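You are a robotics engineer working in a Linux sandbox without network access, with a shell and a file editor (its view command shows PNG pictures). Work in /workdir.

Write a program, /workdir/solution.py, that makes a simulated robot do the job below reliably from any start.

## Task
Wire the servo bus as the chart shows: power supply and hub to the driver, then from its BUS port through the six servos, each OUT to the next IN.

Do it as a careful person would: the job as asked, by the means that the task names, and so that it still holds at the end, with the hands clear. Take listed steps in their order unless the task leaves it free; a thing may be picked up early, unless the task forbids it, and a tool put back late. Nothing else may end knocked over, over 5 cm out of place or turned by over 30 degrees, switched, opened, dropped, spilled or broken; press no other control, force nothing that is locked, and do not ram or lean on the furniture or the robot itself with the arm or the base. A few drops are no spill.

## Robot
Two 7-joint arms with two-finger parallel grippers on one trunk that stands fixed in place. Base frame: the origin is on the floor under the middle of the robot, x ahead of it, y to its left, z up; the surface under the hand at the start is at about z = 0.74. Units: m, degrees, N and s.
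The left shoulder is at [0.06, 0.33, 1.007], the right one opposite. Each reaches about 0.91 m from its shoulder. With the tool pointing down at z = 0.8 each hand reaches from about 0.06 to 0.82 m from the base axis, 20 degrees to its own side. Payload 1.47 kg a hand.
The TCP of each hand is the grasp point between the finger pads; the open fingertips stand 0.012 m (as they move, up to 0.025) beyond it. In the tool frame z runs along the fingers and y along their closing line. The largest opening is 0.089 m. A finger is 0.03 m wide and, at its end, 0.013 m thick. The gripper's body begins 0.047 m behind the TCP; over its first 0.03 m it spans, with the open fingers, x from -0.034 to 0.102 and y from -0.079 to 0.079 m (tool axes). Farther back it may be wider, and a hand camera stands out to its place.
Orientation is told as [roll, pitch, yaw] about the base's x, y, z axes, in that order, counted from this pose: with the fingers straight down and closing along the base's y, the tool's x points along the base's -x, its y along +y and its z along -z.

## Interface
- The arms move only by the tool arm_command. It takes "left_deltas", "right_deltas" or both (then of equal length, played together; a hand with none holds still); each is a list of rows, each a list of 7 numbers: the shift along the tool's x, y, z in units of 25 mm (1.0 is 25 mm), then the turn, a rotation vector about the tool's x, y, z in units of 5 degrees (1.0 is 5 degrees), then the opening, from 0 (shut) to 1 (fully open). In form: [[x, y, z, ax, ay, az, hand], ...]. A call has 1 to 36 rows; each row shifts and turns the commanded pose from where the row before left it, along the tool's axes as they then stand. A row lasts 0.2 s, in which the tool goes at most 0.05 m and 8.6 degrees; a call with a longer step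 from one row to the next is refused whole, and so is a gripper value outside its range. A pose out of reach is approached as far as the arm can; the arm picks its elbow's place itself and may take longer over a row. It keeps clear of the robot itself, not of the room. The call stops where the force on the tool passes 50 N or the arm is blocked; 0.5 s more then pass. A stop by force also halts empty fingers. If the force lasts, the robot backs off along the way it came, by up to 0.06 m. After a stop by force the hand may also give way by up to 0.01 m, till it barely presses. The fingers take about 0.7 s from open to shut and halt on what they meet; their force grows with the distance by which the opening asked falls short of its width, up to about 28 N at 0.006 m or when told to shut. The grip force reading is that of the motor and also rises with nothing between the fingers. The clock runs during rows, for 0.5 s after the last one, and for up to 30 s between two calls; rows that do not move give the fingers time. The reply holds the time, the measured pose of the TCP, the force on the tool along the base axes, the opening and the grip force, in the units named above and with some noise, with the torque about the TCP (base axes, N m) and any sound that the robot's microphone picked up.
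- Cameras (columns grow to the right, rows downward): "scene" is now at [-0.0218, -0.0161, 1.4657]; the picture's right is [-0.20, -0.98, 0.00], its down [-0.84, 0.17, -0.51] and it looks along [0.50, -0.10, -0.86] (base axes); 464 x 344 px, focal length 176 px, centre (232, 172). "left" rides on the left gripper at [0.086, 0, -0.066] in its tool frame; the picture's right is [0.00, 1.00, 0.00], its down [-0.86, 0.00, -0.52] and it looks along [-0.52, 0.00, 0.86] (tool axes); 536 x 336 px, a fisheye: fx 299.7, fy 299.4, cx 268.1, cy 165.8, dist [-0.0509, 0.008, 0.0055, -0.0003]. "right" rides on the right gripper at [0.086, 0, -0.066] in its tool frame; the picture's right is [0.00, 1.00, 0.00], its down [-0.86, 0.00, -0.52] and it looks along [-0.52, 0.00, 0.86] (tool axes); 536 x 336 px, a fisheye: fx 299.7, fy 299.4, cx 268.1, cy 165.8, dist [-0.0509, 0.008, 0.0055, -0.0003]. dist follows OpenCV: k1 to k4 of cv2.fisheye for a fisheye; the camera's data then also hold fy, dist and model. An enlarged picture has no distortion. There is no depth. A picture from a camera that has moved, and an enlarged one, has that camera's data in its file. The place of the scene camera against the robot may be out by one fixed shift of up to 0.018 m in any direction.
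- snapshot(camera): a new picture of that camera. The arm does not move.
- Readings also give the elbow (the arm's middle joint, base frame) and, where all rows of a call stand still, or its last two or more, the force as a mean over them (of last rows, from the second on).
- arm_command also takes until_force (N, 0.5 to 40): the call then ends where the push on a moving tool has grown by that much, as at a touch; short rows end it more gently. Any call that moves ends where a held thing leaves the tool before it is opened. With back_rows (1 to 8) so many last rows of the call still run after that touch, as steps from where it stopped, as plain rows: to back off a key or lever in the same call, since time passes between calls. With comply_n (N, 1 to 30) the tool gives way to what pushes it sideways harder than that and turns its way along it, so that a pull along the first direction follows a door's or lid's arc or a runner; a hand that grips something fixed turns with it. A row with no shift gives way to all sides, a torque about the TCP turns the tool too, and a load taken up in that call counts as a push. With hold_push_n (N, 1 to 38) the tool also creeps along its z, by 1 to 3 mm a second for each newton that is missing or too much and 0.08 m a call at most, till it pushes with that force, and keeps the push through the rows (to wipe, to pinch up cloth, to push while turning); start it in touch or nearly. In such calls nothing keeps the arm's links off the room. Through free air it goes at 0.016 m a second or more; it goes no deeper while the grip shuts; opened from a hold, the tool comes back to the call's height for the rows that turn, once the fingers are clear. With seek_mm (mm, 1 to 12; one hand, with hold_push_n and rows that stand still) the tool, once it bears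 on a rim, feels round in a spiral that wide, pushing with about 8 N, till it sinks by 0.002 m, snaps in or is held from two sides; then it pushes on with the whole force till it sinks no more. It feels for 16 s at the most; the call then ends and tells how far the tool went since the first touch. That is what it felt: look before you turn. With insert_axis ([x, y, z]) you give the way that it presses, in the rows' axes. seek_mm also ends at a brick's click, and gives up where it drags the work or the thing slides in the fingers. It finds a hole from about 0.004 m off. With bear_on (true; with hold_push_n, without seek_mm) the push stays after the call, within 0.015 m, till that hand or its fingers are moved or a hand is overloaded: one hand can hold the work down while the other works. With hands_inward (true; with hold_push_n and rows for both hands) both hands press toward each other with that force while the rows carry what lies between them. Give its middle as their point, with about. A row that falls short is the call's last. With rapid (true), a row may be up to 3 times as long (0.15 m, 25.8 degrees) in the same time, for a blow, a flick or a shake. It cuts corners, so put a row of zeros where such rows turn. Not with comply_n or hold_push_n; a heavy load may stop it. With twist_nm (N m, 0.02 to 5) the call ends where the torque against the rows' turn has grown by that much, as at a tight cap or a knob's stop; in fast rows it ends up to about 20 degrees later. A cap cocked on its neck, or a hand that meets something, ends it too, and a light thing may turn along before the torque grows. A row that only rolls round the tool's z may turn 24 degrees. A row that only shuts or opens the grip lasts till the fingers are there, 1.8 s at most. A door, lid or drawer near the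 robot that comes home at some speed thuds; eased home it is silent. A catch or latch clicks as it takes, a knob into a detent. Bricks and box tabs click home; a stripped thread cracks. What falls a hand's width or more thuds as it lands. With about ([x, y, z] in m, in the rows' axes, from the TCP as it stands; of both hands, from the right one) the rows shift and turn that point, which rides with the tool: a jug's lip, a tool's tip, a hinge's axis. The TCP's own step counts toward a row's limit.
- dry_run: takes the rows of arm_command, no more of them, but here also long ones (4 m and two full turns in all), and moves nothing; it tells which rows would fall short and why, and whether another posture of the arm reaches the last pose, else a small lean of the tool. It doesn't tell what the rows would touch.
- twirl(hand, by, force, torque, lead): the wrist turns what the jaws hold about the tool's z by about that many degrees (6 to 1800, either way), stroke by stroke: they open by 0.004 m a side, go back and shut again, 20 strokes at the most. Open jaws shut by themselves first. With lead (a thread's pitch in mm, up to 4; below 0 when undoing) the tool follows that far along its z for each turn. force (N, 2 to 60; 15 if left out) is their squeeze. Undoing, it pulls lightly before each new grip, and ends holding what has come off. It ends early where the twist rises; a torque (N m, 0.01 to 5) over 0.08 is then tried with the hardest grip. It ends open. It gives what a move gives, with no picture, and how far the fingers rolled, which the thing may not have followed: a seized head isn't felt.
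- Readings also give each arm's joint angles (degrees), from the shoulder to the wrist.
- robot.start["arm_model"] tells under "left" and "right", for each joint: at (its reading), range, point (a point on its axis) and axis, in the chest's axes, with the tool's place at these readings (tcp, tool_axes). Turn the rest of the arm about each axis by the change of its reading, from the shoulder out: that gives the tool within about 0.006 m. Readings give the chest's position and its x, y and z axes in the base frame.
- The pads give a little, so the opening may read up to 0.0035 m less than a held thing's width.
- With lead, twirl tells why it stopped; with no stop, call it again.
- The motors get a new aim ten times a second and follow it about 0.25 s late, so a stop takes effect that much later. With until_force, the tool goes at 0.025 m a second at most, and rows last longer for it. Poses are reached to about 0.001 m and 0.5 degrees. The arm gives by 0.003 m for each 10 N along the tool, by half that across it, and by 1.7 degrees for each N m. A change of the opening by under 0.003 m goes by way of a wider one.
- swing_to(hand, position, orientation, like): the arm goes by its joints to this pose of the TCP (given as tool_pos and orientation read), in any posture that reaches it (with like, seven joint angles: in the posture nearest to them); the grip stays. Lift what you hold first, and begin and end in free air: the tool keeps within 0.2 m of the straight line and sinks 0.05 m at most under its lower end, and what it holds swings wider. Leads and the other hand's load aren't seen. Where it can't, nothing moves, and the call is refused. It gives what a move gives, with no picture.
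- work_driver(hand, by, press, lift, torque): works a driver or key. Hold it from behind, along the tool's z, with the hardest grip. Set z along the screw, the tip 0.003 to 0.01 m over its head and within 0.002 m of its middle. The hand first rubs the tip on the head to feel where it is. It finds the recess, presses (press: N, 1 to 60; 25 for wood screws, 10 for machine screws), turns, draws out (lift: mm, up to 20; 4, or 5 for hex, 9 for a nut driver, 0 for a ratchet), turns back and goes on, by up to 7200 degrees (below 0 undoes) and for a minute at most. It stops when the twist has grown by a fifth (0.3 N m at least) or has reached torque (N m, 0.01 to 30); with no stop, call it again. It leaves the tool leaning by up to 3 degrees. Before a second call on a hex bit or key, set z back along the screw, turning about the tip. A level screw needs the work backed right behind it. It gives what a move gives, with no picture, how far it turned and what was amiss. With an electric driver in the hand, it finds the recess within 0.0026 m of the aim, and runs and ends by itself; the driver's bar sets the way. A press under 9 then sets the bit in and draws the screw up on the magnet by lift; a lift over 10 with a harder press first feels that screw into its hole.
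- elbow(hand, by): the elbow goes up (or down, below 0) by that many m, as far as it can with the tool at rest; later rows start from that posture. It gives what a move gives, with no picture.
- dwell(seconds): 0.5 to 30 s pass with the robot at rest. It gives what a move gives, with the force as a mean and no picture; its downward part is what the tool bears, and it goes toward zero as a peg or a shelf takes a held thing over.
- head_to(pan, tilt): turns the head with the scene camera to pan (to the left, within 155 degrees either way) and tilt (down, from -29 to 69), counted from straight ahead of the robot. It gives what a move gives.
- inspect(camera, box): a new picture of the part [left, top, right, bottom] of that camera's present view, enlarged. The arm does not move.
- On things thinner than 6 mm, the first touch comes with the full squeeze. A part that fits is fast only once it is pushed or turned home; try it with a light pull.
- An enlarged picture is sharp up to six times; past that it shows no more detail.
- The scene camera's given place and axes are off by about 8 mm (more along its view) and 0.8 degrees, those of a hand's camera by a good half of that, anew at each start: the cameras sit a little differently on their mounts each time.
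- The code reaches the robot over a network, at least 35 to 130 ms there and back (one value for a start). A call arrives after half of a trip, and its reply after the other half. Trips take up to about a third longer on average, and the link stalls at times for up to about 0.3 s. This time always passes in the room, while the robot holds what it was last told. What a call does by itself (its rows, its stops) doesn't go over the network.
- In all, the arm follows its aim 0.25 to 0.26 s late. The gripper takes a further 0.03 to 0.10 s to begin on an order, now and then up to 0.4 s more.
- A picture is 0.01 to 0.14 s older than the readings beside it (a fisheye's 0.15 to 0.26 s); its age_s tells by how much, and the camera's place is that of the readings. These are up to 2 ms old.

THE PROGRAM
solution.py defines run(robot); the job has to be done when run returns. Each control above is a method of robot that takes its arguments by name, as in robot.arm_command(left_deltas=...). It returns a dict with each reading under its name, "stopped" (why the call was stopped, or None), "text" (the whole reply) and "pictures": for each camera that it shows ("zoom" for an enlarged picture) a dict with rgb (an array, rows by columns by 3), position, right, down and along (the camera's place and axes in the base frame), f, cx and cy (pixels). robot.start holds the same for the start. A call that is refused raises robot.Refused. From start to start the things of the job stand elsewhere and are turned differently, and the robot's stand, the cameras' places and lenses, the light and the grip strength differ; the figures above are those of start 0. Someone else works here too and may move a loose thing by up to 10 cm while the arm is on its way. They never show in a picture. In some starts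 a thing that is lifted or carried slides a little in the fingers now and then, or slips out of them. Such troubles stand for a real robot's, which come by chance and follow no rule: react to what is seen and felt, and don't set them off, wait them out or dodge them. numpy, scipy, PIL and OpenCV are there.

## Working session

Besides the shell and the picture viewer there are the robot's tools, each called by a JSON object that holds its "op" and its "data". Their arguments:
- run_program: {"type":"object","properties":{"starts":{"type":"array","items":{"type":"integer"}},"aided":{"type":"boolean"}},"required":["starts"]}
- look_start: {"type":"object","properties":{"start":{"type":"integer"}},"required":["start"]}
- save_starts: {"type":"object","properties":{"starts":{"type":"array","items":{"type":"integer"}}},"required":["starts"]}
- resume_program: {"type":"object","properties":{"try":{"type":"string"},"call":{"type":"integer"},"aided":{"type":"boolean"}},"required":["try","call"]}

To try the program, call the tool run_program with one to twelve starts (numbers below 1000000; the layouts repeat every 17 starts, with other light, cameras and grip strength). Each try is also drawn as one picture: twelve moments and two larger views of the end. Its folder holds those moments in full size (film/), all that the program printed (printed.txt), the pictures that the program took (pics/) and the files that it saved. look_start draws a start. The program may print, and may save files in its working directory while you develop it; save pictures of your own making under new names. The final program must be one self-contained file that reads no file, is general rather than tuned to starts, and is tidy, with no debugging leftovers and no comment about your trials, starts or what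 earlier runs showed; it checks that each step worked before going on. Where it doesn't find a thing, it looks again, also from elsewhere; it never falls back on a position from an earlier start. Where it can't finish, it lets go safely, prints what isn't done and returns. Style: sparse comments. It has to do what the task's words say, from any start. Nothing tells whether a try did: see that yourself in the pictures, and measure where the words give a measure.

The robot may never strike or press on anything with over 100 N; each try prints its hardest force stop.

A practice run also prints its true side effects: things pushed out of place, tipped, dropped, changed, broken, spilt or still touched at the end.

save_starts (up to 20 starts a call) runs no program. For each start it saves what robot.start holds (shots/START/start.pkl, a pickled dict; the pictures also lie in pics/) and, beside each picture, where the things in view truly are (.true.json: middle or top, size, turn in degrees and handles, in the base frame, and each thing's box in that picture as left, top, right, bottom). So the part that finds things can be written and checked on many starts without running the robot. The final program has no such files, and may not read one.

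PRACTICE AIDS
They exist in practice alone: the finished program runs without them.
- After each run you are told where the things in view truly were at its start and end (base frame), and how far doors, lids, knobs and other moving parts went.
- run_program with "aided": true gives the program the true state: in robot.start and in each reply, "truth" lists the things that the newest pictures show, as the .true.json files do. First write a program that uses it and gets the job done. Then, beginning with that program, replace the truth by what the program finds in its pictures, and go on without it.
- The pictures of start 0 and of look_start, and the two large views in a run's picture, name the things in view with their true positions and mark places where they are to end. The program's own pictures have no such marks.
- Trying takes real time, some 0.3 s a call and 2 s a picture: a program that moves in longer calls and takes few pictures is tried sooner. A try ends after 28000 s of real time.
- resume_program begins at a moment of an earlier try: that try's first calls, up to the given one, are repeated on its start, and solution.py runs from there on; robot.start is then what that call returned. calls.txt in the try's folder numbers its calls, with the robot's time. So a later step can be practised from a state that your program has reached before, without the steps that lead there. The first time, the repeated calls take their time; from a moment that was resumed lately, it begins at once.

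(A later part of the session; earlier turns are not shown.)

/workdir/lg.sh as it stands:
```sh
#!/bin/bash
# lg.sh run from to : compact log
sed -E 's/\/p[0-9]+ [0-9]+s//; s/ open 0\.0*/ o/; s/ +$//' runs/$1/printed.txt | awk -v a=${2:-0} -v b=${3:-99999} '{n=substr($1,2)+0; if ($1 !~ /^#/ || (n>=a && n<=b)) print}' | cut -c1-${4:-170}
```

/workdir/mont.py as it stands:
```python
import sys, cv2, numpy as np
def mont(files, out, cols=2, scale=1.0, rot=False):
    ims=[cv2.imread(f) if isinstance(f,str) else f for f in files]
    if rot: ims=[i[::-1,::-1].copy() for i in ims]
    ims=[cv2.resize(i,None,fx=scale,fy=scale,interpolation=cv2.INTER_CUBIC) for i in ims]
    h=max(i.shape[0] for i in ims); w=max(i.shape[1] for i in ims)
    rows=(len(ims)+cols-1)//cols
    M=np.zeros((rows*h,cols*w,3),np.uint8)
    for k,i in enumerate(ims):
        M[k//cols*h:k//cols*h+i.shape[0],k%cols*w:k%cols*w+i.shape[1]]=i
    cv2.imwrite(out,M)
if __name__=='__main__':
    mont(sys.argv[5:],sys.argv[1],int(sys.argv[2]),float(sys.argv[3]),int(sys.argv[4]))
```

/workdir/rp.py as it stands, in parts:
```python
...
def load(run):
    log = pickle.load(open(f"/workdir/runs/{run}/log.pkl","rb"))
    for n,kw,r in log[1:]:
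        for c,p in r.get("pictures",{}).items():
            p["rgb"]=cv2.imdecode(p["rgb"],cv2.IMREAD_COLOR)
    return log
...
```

```bash
cd /workdir && cat > ev.sh <<'EOF'
#!/bin/bash
# ev.sh run : event summary
grep -E "===|FAIL|heard|Stopped|Not wired|CRASH|Error|REFUSED|rewound|pushed|sought|Trace|File" runs/$1/printed.txt | sed -E 's/\/p[0-9]+ [0-9]+s//; s/([0-9]{2,})\.[0-9]+/\1/g; s/ 74[0-9]\]/]/g; s/([0-9]\.[0-9])[0-9]+/\1/g; s/ failures 0//' | cut -c1-${2:-130}
EOF
chmod +x ev.sh; ./ev.sh 011_start0; tail -c 3300 runs/011_start0/printed.txt | head -5
```

```text
#49 === plug [472 278] -18 -> supply OUT upon 0 beside 0.1
#60 heard: snap
#60 pushed [10 0.2 -1.7] of 10
#65 === plug [493 184] -2 -> [413 224] upon 0 beside 23
#78 === plug [483 140] 0 -> [405 68] upon 0 beside 47
#91 === plug [459 233] -32 -> driver DC upon 0 beside 164
#96 FAIL take
#100 === plug [459 233] -32 -> driver DC upon 0 beside 167 failures 1
#100 === tow [459 233] -32 -> [392 246]
#111 === plug [387 235] -60 -> driver DC upon 0 beside 0.1
#122 heard: snap
#122 pushed [11 0.0 -2.2] of 10
#127 === plug [421 217] 28 -> hub USB upon 0 beside 111
#138 heard: snap
#138 pushed [10 -0.0 -2.0] of 9
#143 === plug [417 71] -54 -> driver USB upon 0 beside 11
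#154 heard: snap
#154 pushed [11 -0.2 -1.5] of 9
#159 === plug [400 116] -48 -> servo 1 IN upon 0 beside 1.3
#171 heard: snap
#171 pushed [8.8 -0.2 -1.3] of 7
#176 === plug [443 167] 62 -> driver BUS upon 0 beside 71
#187 heard: snap
#187 pushed [10 -0.1 -1.4] of 7
#192 rewound left 1 [38 -42 -32 123 -21 93 -158]
#195 === plug [487 -25] 10 -> servo 1 OUT upon 0 beside 0.6
#206 heard: snap
#206 pushed [8.8 0.0 -1.1] of 7
#211 === plug [495 -69] -10 -> servo 2 IN upon 0 beside 0.0
#223 heard: snap
#223 pushed [9.5 -0.0 -1.7] of 7
#228 === plug [407 -88] 18 -> servo 3 IN upon 0 beside 2.8
#239 heard: snap
#239 pushed [8.7 0.1 -1.4] of 7
#244 === plug [410 -41] 76 -> servo 2 OUT upon 0 beside 2.6
#255 heard: snap
#255 pushed [8.8 0.2 -0.9] of 7
#260 === plug [500 -323] -10 -> servo 3 OUT upon 0 beside 5.8
#272 heard: snap
#272 pushed [8.9 -0.2 -1.4] of 7
#277 === plug [464 -292] -50 -> servo 4 IN upon 0 beside 0.8
#288 heard: snap
#288 pushed [9.1 -0.3 -1.4] of 7
#293 === plug [345 -201] -6 -> servo 5 IN upon 0 beside 79
#305 heard: snap
#305 pushed [9.5 0.1 -1.3] of 7
#310 === plug [392 -198] 92 -> servo 4 OUT upon 0 beside 151
#321 heard: snap
#321 pushed [9.4 -0.3 -1.2] of 7
#326 === plug [434 -416] -16 -> servo 5 OUT upon 0 beside 0.0
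#337 heard: snap
#337 pushed [9.5 -0.2 -2.0] of 7
#342 === plug [432 -458] -64 -> servo 6 IN upon 0 beside 0.4
#353 heard: snap
#353 pushed [10 -0.0 -1.7] of 7
6/p72 927s pair servo 5 OUT 0 servo 6 IN 0 cost 4.616 len 232 margin 23.38
#367/p72 928s left at [0.3607 0.4005 1.101] [0.2 0 9.7] off [0.7 0.5 0.6] F [-0.05 -0.32 -0.07] open 0.0887 
#368/p72 930s right at [0.3598 -0.4008 1.101] [0 -0.1 -10.2] off [-0.2 -0.8 1.1] F [-0.51 -0.51 0.23] open 0.0889 
                                                                                                                                                                                                                                                                                                                                                                                                                                                                                                                                                                                                                                                                                                                                                                                                                                                                                                                                                                                                                                                                                                                                                                                                                                                                                                                                                                                                                                                                                                                                                                                                                                                                                                                                                                                                                                                                                                                                                                                                                     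                                                                                                                                                                                                                                                                                                                                                                                                                                                                                                                                                                                                                                                                                                                                                                                                                                                                                                                                                                                                                                                                                                   
```

View /workdir/runs/011_start0/film.png

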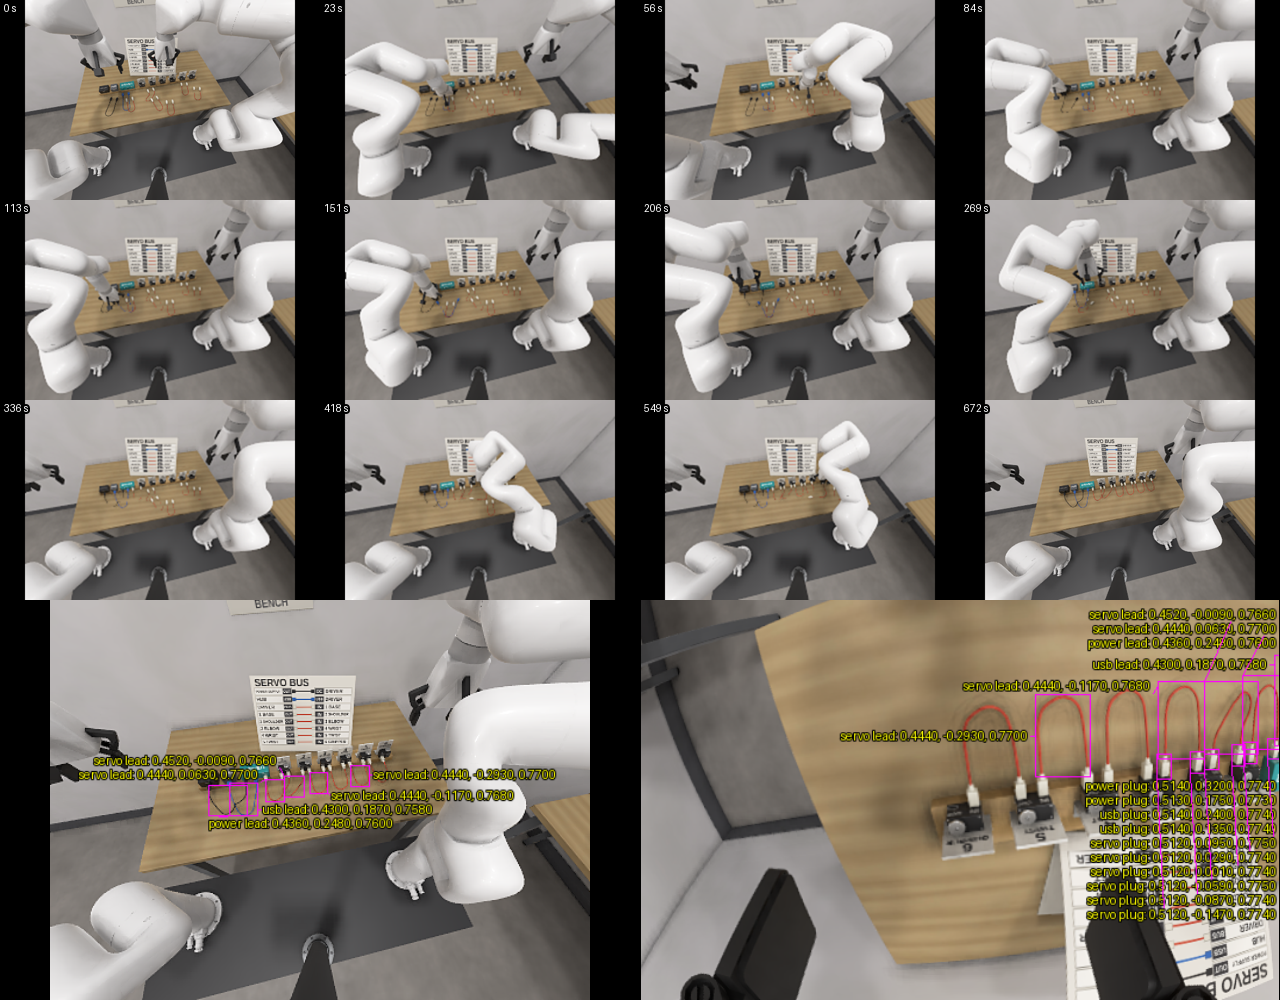

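```bash
cd /workdir && sed -i 's/|pushed|/|/' ev.sh && for s in 1 2 4; do echo "--- $s"; ./ev.sh 011_start$s | awk '/heard: snap/{printf " SNAP"; next} {printf "\n%s", $0}'; echo; done
```

```text
--- 1

#49 === plug [576 158] -8 -> supply OUT upon 0.0 beside 104 SNAP
#66 === plug [583 111] -76 -> driver DC upon 0 beside 3.0
#70 rewound left -1 [-79 -49 39 122 28 98 123] SNAP
#86 === plug [664 162] -50 -> hub USB upon 0 beside 37 SNAP
#102 === plug [680 50] 10 -> [628 76] upon 0 beside 9.7
#118 === plug [642 128] -38 -> driver USB upon 0.0 beside 45
#125 FAIL insert
#132 === plug [646 106] -22 -> driver USB upon 0 beside 27
#139 FAIL insert
#146 === plug [661 98] -14 -> driver USB upon 17 beside 27
#150 rewound left 1 [38 -42 -32 123 -21 93 -158]
#167 sought [7.4 0.3 -0.8] None
#172 sought [8.0 -0.2 -0.8] None
#173 FAIL insert
#180 === plug [650 101] -14 -> driver USB upon 0.0 beside 39 failures 1
#180 === tow [650 101] -14 -> [601 98]
#183 rewound left -1 [-79 -49 39 122 29 98 123]
#194 === plug [646 104] -16 -> driver USB upon 0.0 beside 6.2 failures 2
#198 rewound left 1 [37 -41 -32 123 -20 93 -159]
#214 sought [7.1 0.2 -1.1] None
#219 sought [6.6 0.0 -1.9] None
#220 FAIL insert
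#226 heard: pop
#227 === plug [616 122] -10 -> driver USB upon 56 beside 22
#230 FAIL take
#233 === plug [616 122] -10 -> driver USB upon 51 beside 20 failures 1
#233 === tow [616 122] -10 -> [581 99]
#236 rewound left -1 [-79 -49 38 122 29 98 123]
#247 === plug [583 105] -32 -> driver USB upon 0 beside 19
#251 rewound left 1 [37 -41 -32 123 -21 93 -158] SNAP
#267 === plug [653 12] 6 -> servo 1 IN upon 0 beside 0.7 SNAP
#284 === plug [642 71] 54 -> driver BUS upon 0 beside 6.6 SNAP
#302 === plug [676 -68] 20 -> servo 1 OUT upon 0 beside 3.7 SNAP
#318 === plug [697 -109] 2 -> servo 2 IN upon 0 beside 5.1 SNAP
#334 === plug [636 -86] 20 -> servo 3 IN upon 0 beside 141 SNAP
#350 === plug [634 -70] 68 -> servo 2 OUT upon 0 beside 25
#354 rewound right -1 [-79 -49 39 122 28 98 123] SNAP
#370 === plug [655 -226] 8 -> servo 3 OUT upon 0 beside 1.4 SNAP
#386 === plug [685 -284] -18 -> servo 4 IN upon 0 beside 0.8 SNAP
#402 === plug [651 -326] -16 -> servo 4 OUT upon 0 beside 7.0 SNAP
#418 === plug [657 -388] -42 -> servo 5 IN upon 0 beside 1.6
#422 rewound right 1 [37 -41 -32 123 -20 93 -159] SNAP
#438 === plug [625 -467] 30 -> servo 5 OUT upon 0 beside 12
#442 rewound right -1 [-79 -49 38 122 28 98 123] SNAP
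#458 === plug [660 -496] -44 -> servo 6 IN upon 0 beside 2.5 SNAP
#479 rewound right 1 [37 -41 -32 123 -20 93 -159]
--- 2

#49 === plug [394 311] -2 -> supply OUT upon 0 beside 6.1 SNAP
#65 === plug [494 131] 6 -> [429 86] upon 0 beside 4.9
#78 === plug [456 203] -32 -> driver DC upon 0.0 beside 1.6 SNAP
#94 === plug [395 146] 20 -> driver USB upon 0 beside 102 SNAP
#110 === plug [473 166] 4 -> [402 132] upon 0 beside 0.9
#123 === plug [388 209] 70 -> hub USB upon 36 beside 166
#126 FAIL take
#129 === plug [387 208] 72 -> hub USB upon 27 beside 185 failures 1
#129 === tow [387 208] 72 -> [367 244]
#140 === plug [398 229] 52 -> hub USB upon 13 beside 101
#143 FAIL take
#146 === plug [398 229] 52 -> hub USB upon 5.6 beside 99 failures 1
#146 === tow [398 229] 52 -> [369 256]
#157 === plug [393 245] 52 -> hub USB upon 0 beside 216 SNAP
#173 === plug [411 111] -40 -> servo 1 IN upon 18 beside 272
#176 FAIL take
#179 === plug [418 137] -36 -> driver BUS upon 0 beside 462
#184 FAIL take
#188 === plug [412 110] -42 -> servo 1 IN upon 11 beside 299 failures 1
#188 === tow [412 110] -42 -> [374 110]
#199 === plug [367 106] -64 -> servo 1 IN upon 0 beside 5.2 SNAP
#216 === plug [464 111] -28 -> driver BUS upon 0 beside 324
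#216 === tow [464 111] -28 -> [390 88]
#227 === plug [454 108] -24 -> driver BUS upon 31 beside 106
#234 FAIL insert
#240 heard: pop
#241 === plug [455 124] -84 -> driver BUS upon 17 beside 188
#241 === tow [455 124] -84 -> [380 75]
#252 === plug [445 111] -64 -> driver BUS upon 19 beside 196
#255 FAIL take
#258 === plug [444 111] -66 -> driver BUS upon 17 beside 208 failures 1
#258 === tow [444 111] -66 -> [376 59]
#269 === plug [440 93] -84 -> driver BUS upon 0 beside 121
#272 FAIL take
#275 === plug [439 93] -86 -> driver BUS upon 0 beside 134 failures 1
#275 === tow [439 93] -86 -> [368 52]
#286 === plug [431 89] -84 -> driver BUS upon 0 beside 133
#289 FAIL take
Stopped: driver BUS to servo 1 IN could not be plugged in.
Not wired: driver BUS to servo 1 IN.
Not wired: servo 1 OUT to servo 2 IN.
Not wired: servo 2 OUT to servo 3 IN.
Not wired: servo 3 OUT to servo 4 IN.
Not wired: servo 4 OUT to servo 5 IN.
Not wired: servo 5 OUT to servo 6 IN.
--- 4

#51 === plug [674 273] -8 -> [580 211] upon 0 beside 0.5
#64 === plug [688 393] 24 -> driver DC upon 0 beside 0.6 SNAP
#80 === plug [670 433] 44 -> supply OUT upon 0 beside 0.0
#84 rewound left 1 [38 -41 -32 123 -21 93 -158] SNAP
#100 === plug [599 340] -6 -> hub USB upon 0 beside 165 SNAP
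#116 === plug [553 250] -30 -> driver USB upon 0 beside 26 SNAP
#133 === plug [592 209] -14 -> servo 1 IN upon 0 beside 5.3 SNAP
#149 === plug [624 209] 44 -> driver BUS upon 0 beside 1.8 SNAP
#165 === plug [635 93] -2 -> servo 2 IN upon 17 beside 89
#168 FAIL take
#171 === plug [634 93] -2 -> servo 2 IN upon 16 beside 82 failures 1
#171 === tow [634 93] -2 -> [597 104]
#182 === plug [637 58] -12 -> servo 1 OUT upon 0 beside 0.1 SNAP
#198 === plug [639 12] -54 -> servo 2 IN upon 0 beside 1.4 SNAP
#218 === plug [615 141] -6 -> servo 2 OUT upon 0 beside 18 SNAP
#235 === plug [654 -77] -34 -> [616 -72] upon 0 beside 0.2
#249 === plug [661 63] 90 -> servo 3 IN upon 0 beside 144
#249 === tow [661 63] 90 -> [586 56]
#252 rewound right -1 [-79 -49 39 122 28 98 123]
#263 rewound right 1 [37 -41 -32 123 -20 93 -159]
#266 === plug [681 50] 76 -> servo 3 IN upon 28 beside 142
#266 === tow [681 50] 76 -> [593 42]
#269 rewound right -1 [-78 -48 38 122 28 98 123]
#279 heard: pop
#280 rewound right 1 [37 -41 -32 123 -20 93 -159]
Stopped: no lead was found for servo 2 OUT to servo 3 IN.
Not wired: servo 2 OUT to servo 3 IN.
Not wired: servo 3 OUT to servo 4 IN.
Not wired: servo 4 OUT to servo 5 IN.
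Not wired: servo 5 OUT to servo 6 IN.
```

```bash
cd /workdir && cat > bm.py <<'EOF'
"""bm.py run from to [kind] [cols] [scale] : montage of debug pictures"""
import sys,glob,cv2,numpy as np,os
from mont import mont
run,a,b=sys.argv[1],int(sys.argv[2]),int(sys.argv[3]); kind=sys.argv[4] if len(sys.argv)>4 else "board"
cols=int(sys.argv[5]) if len(sys.argv)>5 else 4; sc=float(sys.argv[6]) if len(sys.argv)>6 else 1
ims=[]
for f in sorted(glob.glob(f"runs/{run}/d*_{kind}.jpg")):
    n=int(os.path.basename(f)[1:5])
    if a<=n<=b:
        im=cv2.imread(f)
        if kind=="board": im=im[:290,80:460]
        else: im=cv2.resize(im,(380,380),interpolation=cv2.INTER_AREA)
        im=cv2.resize(im,None,fx=sc,fy=sc,interpolation=cv2.INTER_CUBIC)
        cv2.putText(im,str(n),(4,im.shape[0]-6),0,0.6,(0,255,255),2); ims.append(im)
mont(ims,"tmp/m.jpg",cols)
EOF
python3 bm.py 011_start1 0 290 board 4
```

```text
(no output)
```

View /workdir/tmp/m.jpg

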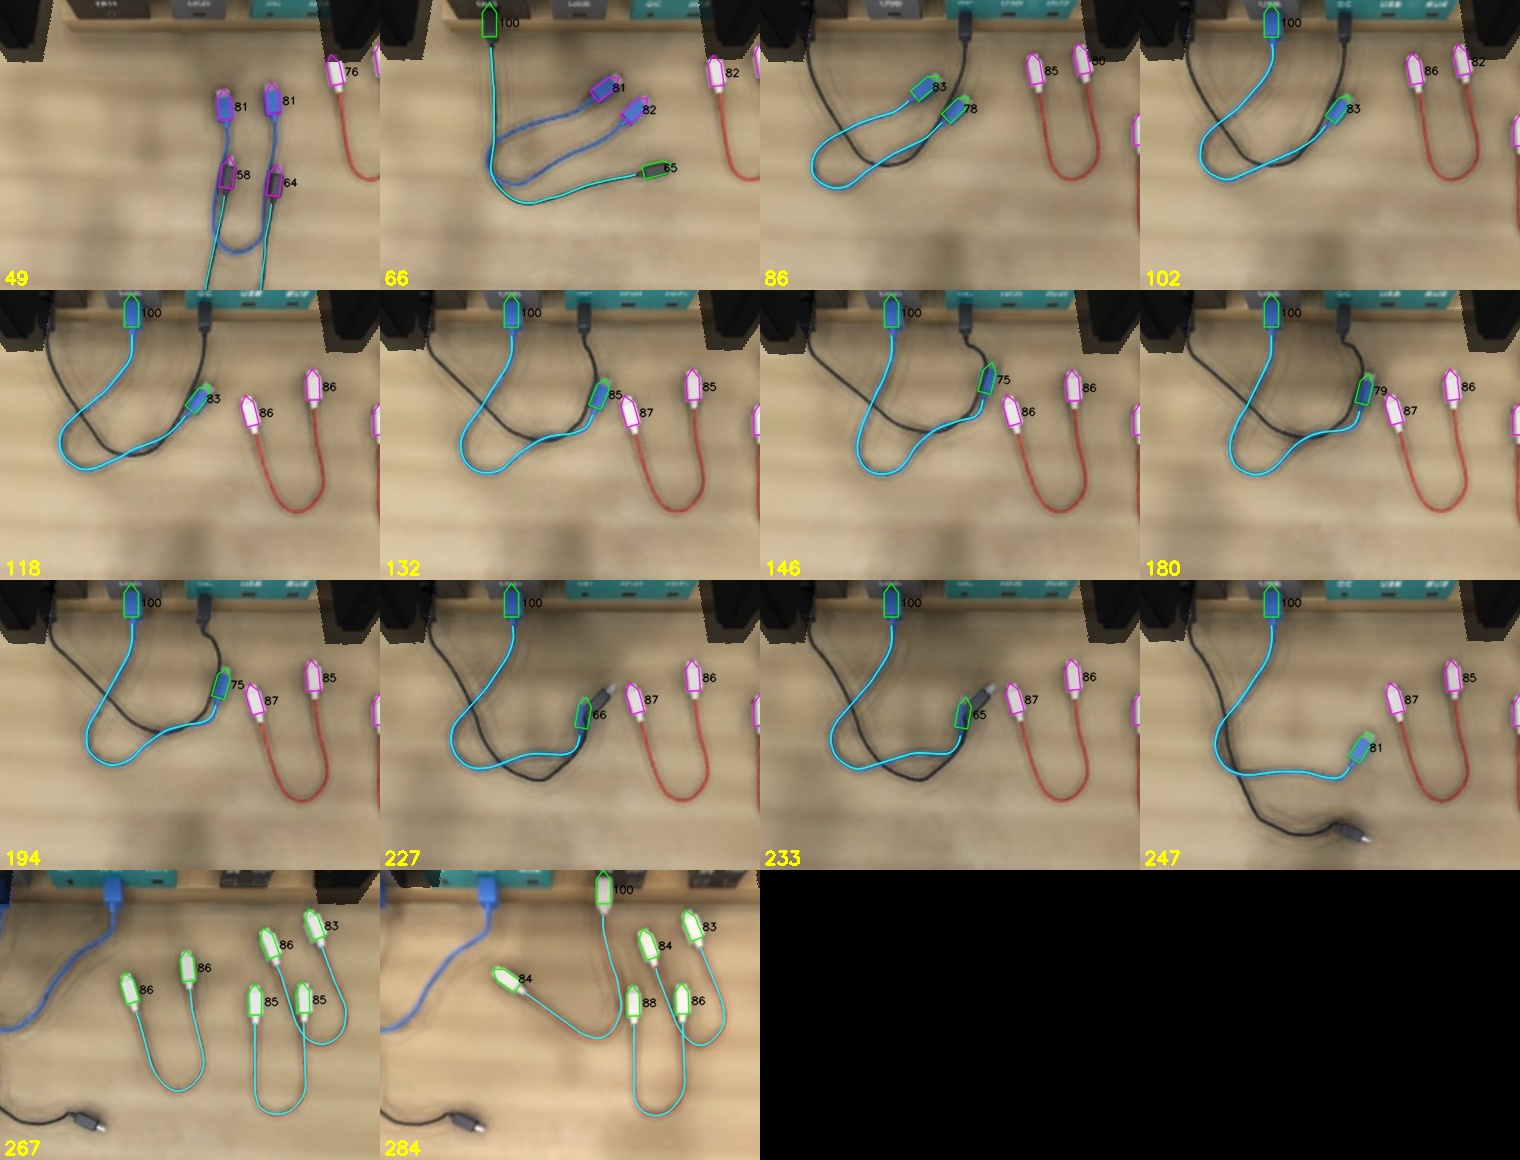

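```bash
cd /workdir && python3 bm.py 011_start1 115 232 fit 5 0.9; ./lg.sh 011_start1 118 146 150 | grep -v pair
```

```text
#118 === plug [642.7 128.9 746.4] -38 -> driver USB upon 0.0616 beside 45.36 failures 0
#120 left at [0.6363 0.1331 0.8394] [-0.2 0 -37.8] off [-0.8 -0.1 -1] F [0.21 0.12 -0.03] o256
#121 close [642.9 130.3 746.4] -38 0.8495 fit [0.5481 -0.6511 -0.764] [-1.38 3.361 -0.3507] 0.7709 upon 1.285 beside 9.836
#122 left at [0.6371 0.1334 0.8141] [-0.2 0 -38.3] off [-0.8 -0.6 -1.1] F [0 -0.4 0.2] o23
#123 left at [0.6375 0.1346 0.7691] [-0.2 0 -38.3] off [-0.4 0.6 -1.1] F [0.05 -0.07 -0.04] o23
#124 left grip 0 -> 16 22.5 F [-0.02 0.29 -0.12]
#125 left at [0.6844 0.0872 0.8169] [0.3 -0.8 -0.5] off [-1.2 2.8 -1] F [-0.4 2.3 -0.6] o16 stopped in row 24 (left hand): the force on the tool chang
#125 FAIL insert
#126 left at [0.6291 0.1143 0.8187] [-0.1 -1.1 -7.5] off [32.4 -15 0.8] F [1.4 -1 -0.9] o16 stopped in row 16 (left hand): the force on the tool chang
#127 left at [0.6279 0.1141 0.7691] [-0.1 -1.1 -8] off [-1.2 -0.2 0.7] F [0.28 -0.21 1.61] o16 stopped in row 13 (left hand): the force on the tool ch
#128 left grip 20 -> 20 0.1 F [0.36 0.01 0]
#129 left at [0.6273 0.1145 0.799] [-0.1 -1.2 -8] off [-0.6 0.4 -0.1] F [-0.2 0.2 -0.2] o2
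#131 left at [0.6091 0.1365 0.9835] [0.2 16 0.1] off [0.8 -0.5 1] F [-0.52 -0.32 0.72] o886
#132 === plug [646.7 106.9 746.4] -22 -> driver USB upon 0 beside 27.7 failures 0
#134 left at [0.6404 0.1094 0.8414] [0.1 -0.1 -21.7] off [0.2 -0.1 1] F [0.04 -0.18 -0.53] o256
#135 close [646.9 108.3 746.4] -22 0.898 fit [0.7249 -0.2181 -0.7846] [-0.4432 3.295 0.6262] 0.7507 upon 0 beside 45.77
#136 left at [0.6408 0.1103 0.8153] [0.1 -0.1 -21.7] off [-0.3 -0.3 0.1] F [0 -0.4 0] o223
#137 left at [0.6403 0.1109 0.7697] [0 0 -21.2] off [-0.8 0.3 -0.5] F [0.08 0.18 0.62] o223
#138 left grip 0 -> 15.7 23.1 F [0.28 0.1 0.4]
#139 left at [0.684 0.0871 0.817] [0.1 -0.4 -0.2] off [-1.5 2.7 -1.7] F [-1.7 1.7 -1.3] o157 stopped in row 21 (left hand): the force on the tool chan
#139 FAIL insert
#140 left at [0.6413 0.0953 0.8198] [-0.1 -1 -5.5] off [47.7 -11 1.1] F [1.5 2.1 -0.9] o157 stopped in row 12 (left hand): the force on the tool chang
#141 left at [0.6406 0.0948 0.7772] [-0.1 -1 -6] off [-0.7 -0.5 8.8] F [0.1 1 1] o157 stopped in row 11 (left hand): the force on the tool changed by 
#142 left grip 19.7 -> 19.3 0.1 F [-0.06 0.27 0.28]
#143 left at [0.6406 0.0953 0.8077] [-0.1 -1.1 -6] off [0 0.5 0.5] F [-0.8 0 -0.1] o193
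#145 left at [0.6077 0.1379 0.981] [0.2 16.2 0.1] off [-0.6 0.9 -1.5] F [-0.28 -0.36 0.02] o882
#146 === plug [661.7 98.87 746.4] -14 -> driver USB upon 17.41 beside 27.32 failures 0
```

View /workdir/tmp/m.jpg

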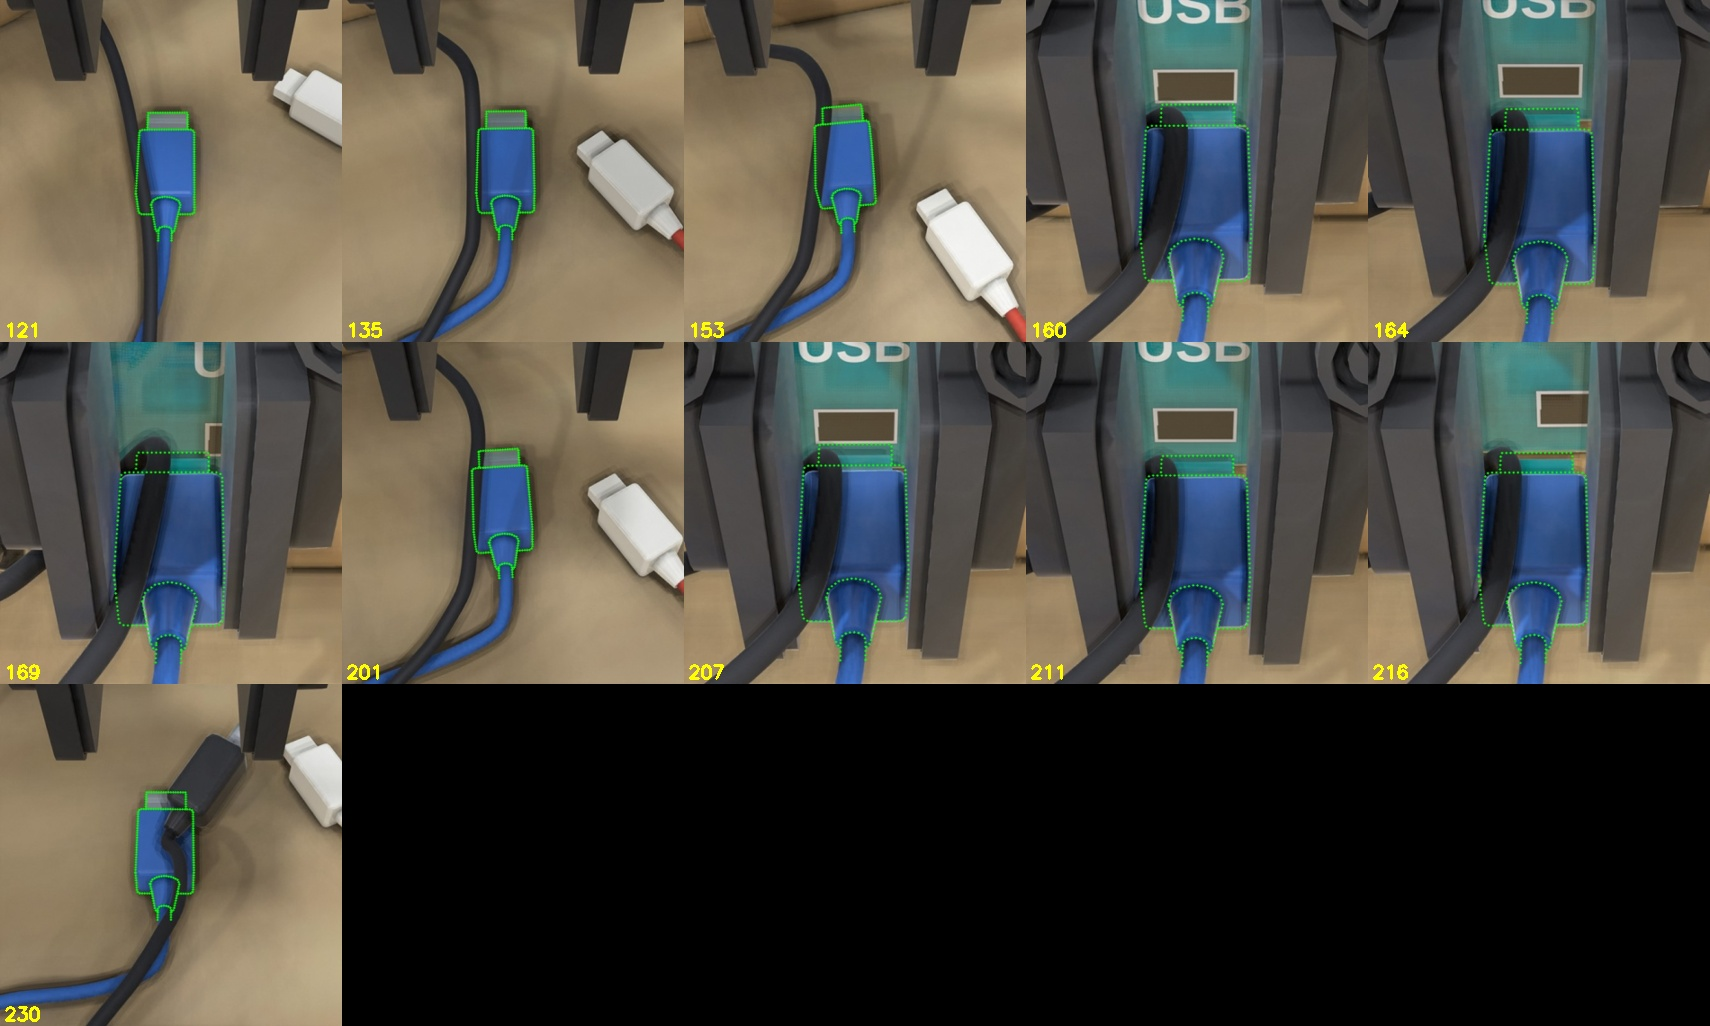

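```bash
cd /workdir && python3 bm.py 011_start2 0 300 board 5 0.95
```

```text
(no output)
```

View /workdir/tmp/m.jpg

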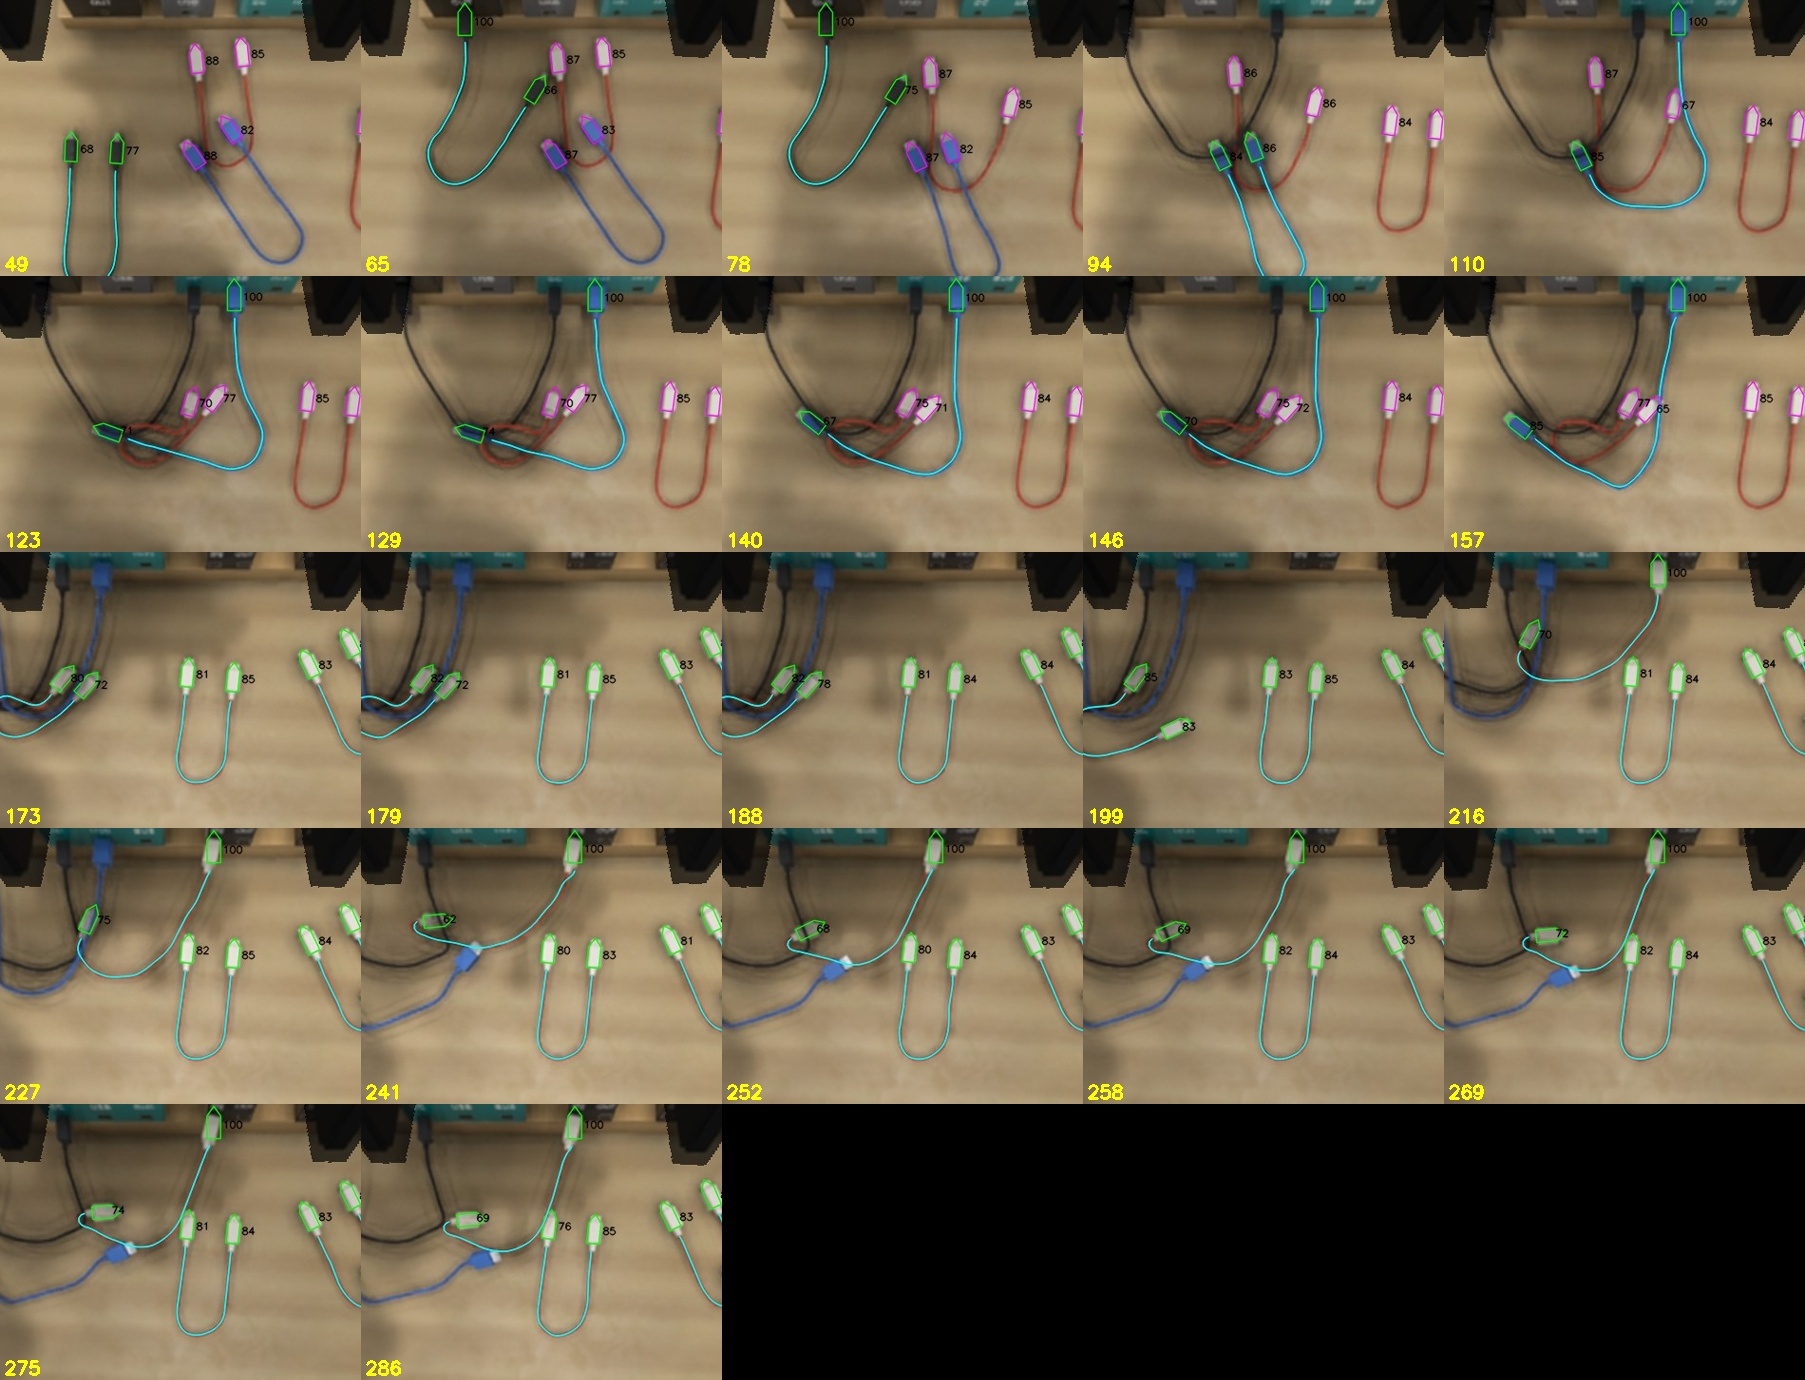

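```bash
cd /workdir && python3 bm.py 011_start4 0 285 board 5 0.95
```

```text
(no output)
```

View /workdir/tmp/m.jpg

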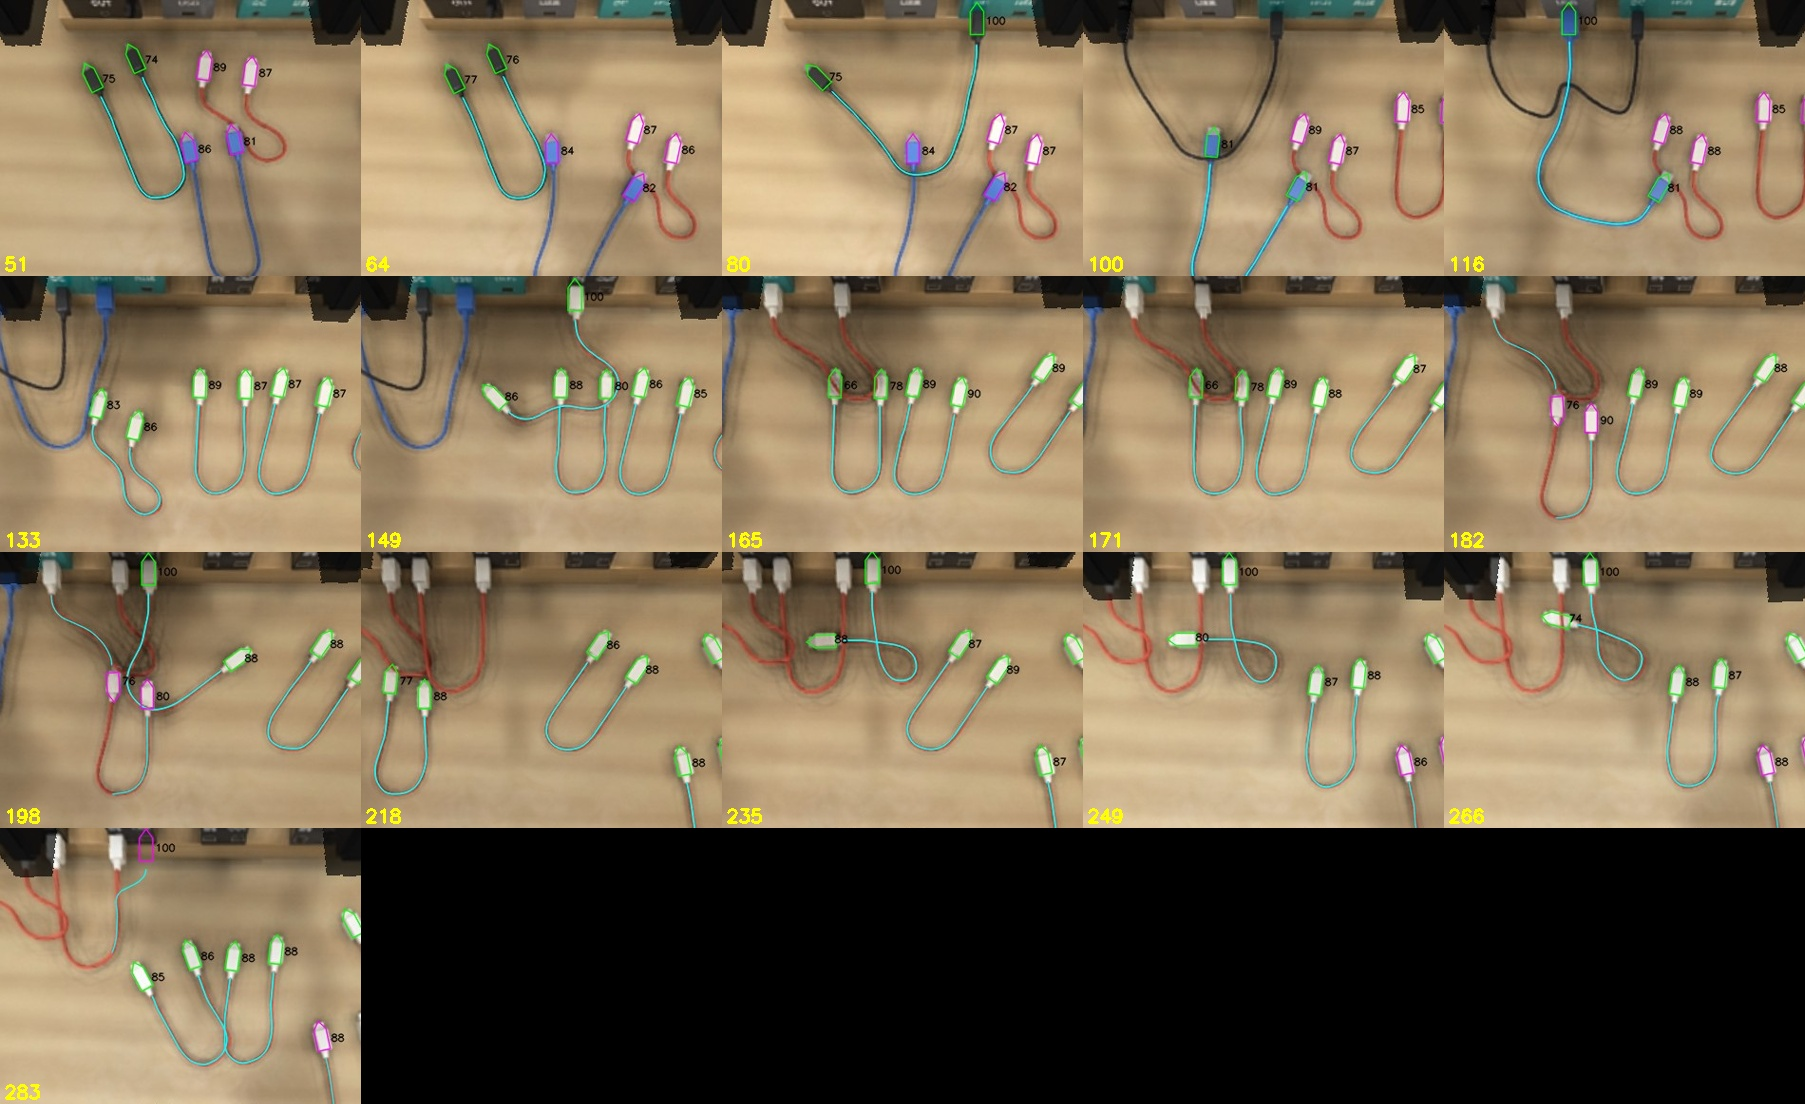

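```bash
cd /workdir && ./lg.sh 011_start1 219 226 135 | grep -v pair; echo; ./lg.sh 011_start2 233 240 135 | grep -v pair; echo; ./lg.sh 011_start4 272 280 135 | grep -v pair;  ./lg.sh 011_start4 255 262 135 | grep -v pair
```

```text
#219 sought [6.687 0.03919 -1.951] None
#220 left at [0.6876 0.0921 0.7935] [0.8 0.2 0.6] off [2.5 7.3 -5.8] F [0.44 -0.75 -0.21] o164
#220 FAIL insert
#221 left at [0.6357 0.0988 0.8185] [0.2 -0.5 -5.6] off [39.8 -1.4 -0.1] F [2.2 0.8 -0.8] o164 stopped in row 19 (left hand): the force
#222 left at [0.6364 0.0979 0.7772] [0.2 -0.5 -6.1] off [0.7 -0.9 8.8] F [0.9 -0.1 -0.2] o164 stopped in row 11 (left hand): the force 
#223 left grip 20.4 -> 19.8 0.2 F [0.7 0.48 0.21]
#224 left at [0.6347 0.0971 0.8066] [0.2 -0.6 -6.2] off [-1.7 -0.8 -0.6] F [0.6 0.9 -0.4] o198
#226 heard: pop
#226 left at [0.6076 0.1378 0.9821] [-0.2 15.9 -0.1] off [-0.7 0.8 -0.4] F [-0.47 0.22 0.53] o889


#233 left grip 0 -> 12.1 28.9 F [0.81 0.42 1.01]
#234 left at [0.4787 0.0647 0.8181] [0.1 2.3 -6.5] off [-12.2 19.3 -1.1] F [-0.3 0.4 0] o121 stopped in row 22 (left hand): the force o
#234 FAIL insert
#235 left at [0.3981 0.0929 0.8204] [-0.5 2.7 -9.6] off [2.3 -0.3 1.2] F [2.4 1 -0.2] o121 stopped in row 19 (left hand): the force on 
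#236 left at [0.3981 0.092 0.7711] [-0.4 2.9 -9.7] off [0 -0.9 2.5] F [1.33 0.84 6.17] o121 stopped in row 13 (left hand): the force on
#237 left grip 16.1 -> 16.1 0.2 F [0.91 0.23 1.22]
#238 left at [0.3969 0.0925 0.7999] [-0.5 2.8 -9.7] off [-1.2 0.5 -1.2] F [-0.4 0.3 -0.4] o161
#240 heard: pop
#240 left at [0.4082 0.0126 0.9837] [0 15.6 0.1] off [0.1 0.2 1.3] F [-0.03 -0.05 0.02] o887
Stopped: driver BUS to servo 1 IN could not be plugged in.
Not wired: driver BUS to servo 1 IN.
Not wired: servo 1 OUT to servo 2 IN.
Not wired: servo 2 OUT to servo 3 IN.
Not wired: servo 3 OUT to servo 4 IN.
Not wired: servo 4 OUT to servo 5 IN.
Not wired: servo 5 OUT to servo 6 IN.


#272 right at [0.6593 -0.0201 0.7653] [0 -0.2 61.5] off [0.7 1.1 2.1] F [0.24 -0.04 1.28] o162
#273 right grip 0 -> 2.4 27.6 F [0.09 0.18 0.97]
#274 right at [0.6213 -0.0245 0.7712] [-0.2 -0.3 61.2] off [50.7 4.7 2] F [0.8 -0.3 0.4] o24 stopped in row 11 (right hand): the force 
#275 right grip 14 -> 13.5 0 F [3.17 0.66 -0.25]
#276 right grip 17.5 -> 17.3 0.1 F [3.15 0.36 -0.06]
#277 right at [0.6202 -0.0242 0.8002] [-0.3 -0.3 61.3] off [-1.1 0.3 -1] F [3 0.9 -0.6] o173
#278 dry right hand would fall short: row 8 (row 8: joint 7 at its end (1 is at the shoulder); short by 0.01 m and 4.0 degrees; another
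#279 heard: pop
#279 right at [0.3584 -0.4005 1.101] [-0.5 0.1 10.1] off [-1.6 -0.5 1] F [-0.13 -0.58 0.1] o881
#280 rewound right 1 [37.4 -41.7 -32.4 123.5 -20.9 93.3 -159.3]
Stopped: no lead was found for servo 2 OUT to servo 3 IN.
Not wired: servo 2 OUT to servo 3 IN.
Not wired: servo 3 OUT to servo 4 IN.
Not wired: servo 4 OUT to servo 5 IN.
Not wired: servo 5 OUT to servo 6 IN.

#255 right at [0.6582 -0.0104 0.7688] [-0.1 -0.1 74.7] off [0.6 1.3 5.6] F [0.6 0.1 1.8] o162 stopped in row 13 (right hand): the force
#256 right grip 0 -> 0.3 21.1 F [0.23 0.05 0.32]
#257 right at [0.6302 -0.0143 0.7723] [-0.4 -0.4 74.6] off [47.6 4.4 3.1] F [2 0.3 -0.1] o3 stopped in row 9 (right hand): the force on
#258 right grip 14 -> 14.1 0 F [2.83 0.23 0.88]
#259 right grip 18.1 -> 17.9 0.1 F [3.13 0.02 0.65]
#260 right at [0.6303 -0.014 0.8013] [-0.1 -0.3 74.4] off [0.1 0.3 -1] F [0.4 -0.1 -0.4] o178
#261 dry right hand would fall short: row 9 (row 9: joint 7 at its end (1 is at the shoulder); short by 0.009 m and 4.0 degrees; anothe
#262 right at [0.3618 -0.3987 1.103] [-0.1 0.1 10] off [1.8 1.3 3.3] F [-0.43 -0.65 0.22] o886
Stopped: no lead was found for servo 2 OUT to servo 3 IN.
Not wired: servo 2 OUT to servo 3 IN.
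Not wired: servo 3 OUT to servo 4 IN.
Not wired: servo 4 OUT to servo 5 IN.
Not wired: servo 5 OUT to servo 6 IN.
```

```bash
cd /workdir && python3 - <<'EOF'
from rp import *
for run,ns in (("011_start1",(221,222,223,224,226)),("011_start4",(276,277,279))):
    log=load(run); k=0
    for n,kw,r in log[1:]:
        if "refused" in r: continue
        k+=1
        if k in ns: print(run,k,n,[l for l in r["text"].split("\n") if not l.startswith(("left_","right_","chest","head"))])
EOF
```

```text
011_start1 221 arm_command ['time: 461.3', "left joints allow a turn about the tool's z of: [30.0, -360.0]", "stopped in row 19 (left hand): the force on the tool changed by as much as was asked; the commanded pose now lies on the row's line, as far along as the tool got"]
011_start1 222 arm_command ['time: 464.1', "left joints allow a turn about the tool's z of: [40.0, -360.0]", "stopped in row 11 (left hand): the force on the tool changed by as much as was asked; the commanded pose now lies on the row's line, as far along as the tool got"]
011_start1 223 arm_command ['time: 465.3', "left joints allow a turn about the tool's z of: [40.0, -360.0]"]
011_start1 224 arm_command ['time: 466.5', "left joints allow a turn about the tool's z of: [40.0, -360.0]"]
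011_start1 226 arm_command ['time: 468.7', "left joints allow a turn about the tool's z of: [20.0, -350.0]", 'heard: pop']
011_start4 276 arm_command ['time: 492.0', "right joints allow a turn about the tool's z of: [60.0, -320.0]"]
011_start4 277 arm_command ['time: 493.2', "right joints allow a turn about the tool's z of: [60.0, -320.0]"]
011_start4 279 arm_command ['time: 497.2', "right joints allow a turn about the tool's z of: [100.0, -360.0]", 'heard: pop']
```

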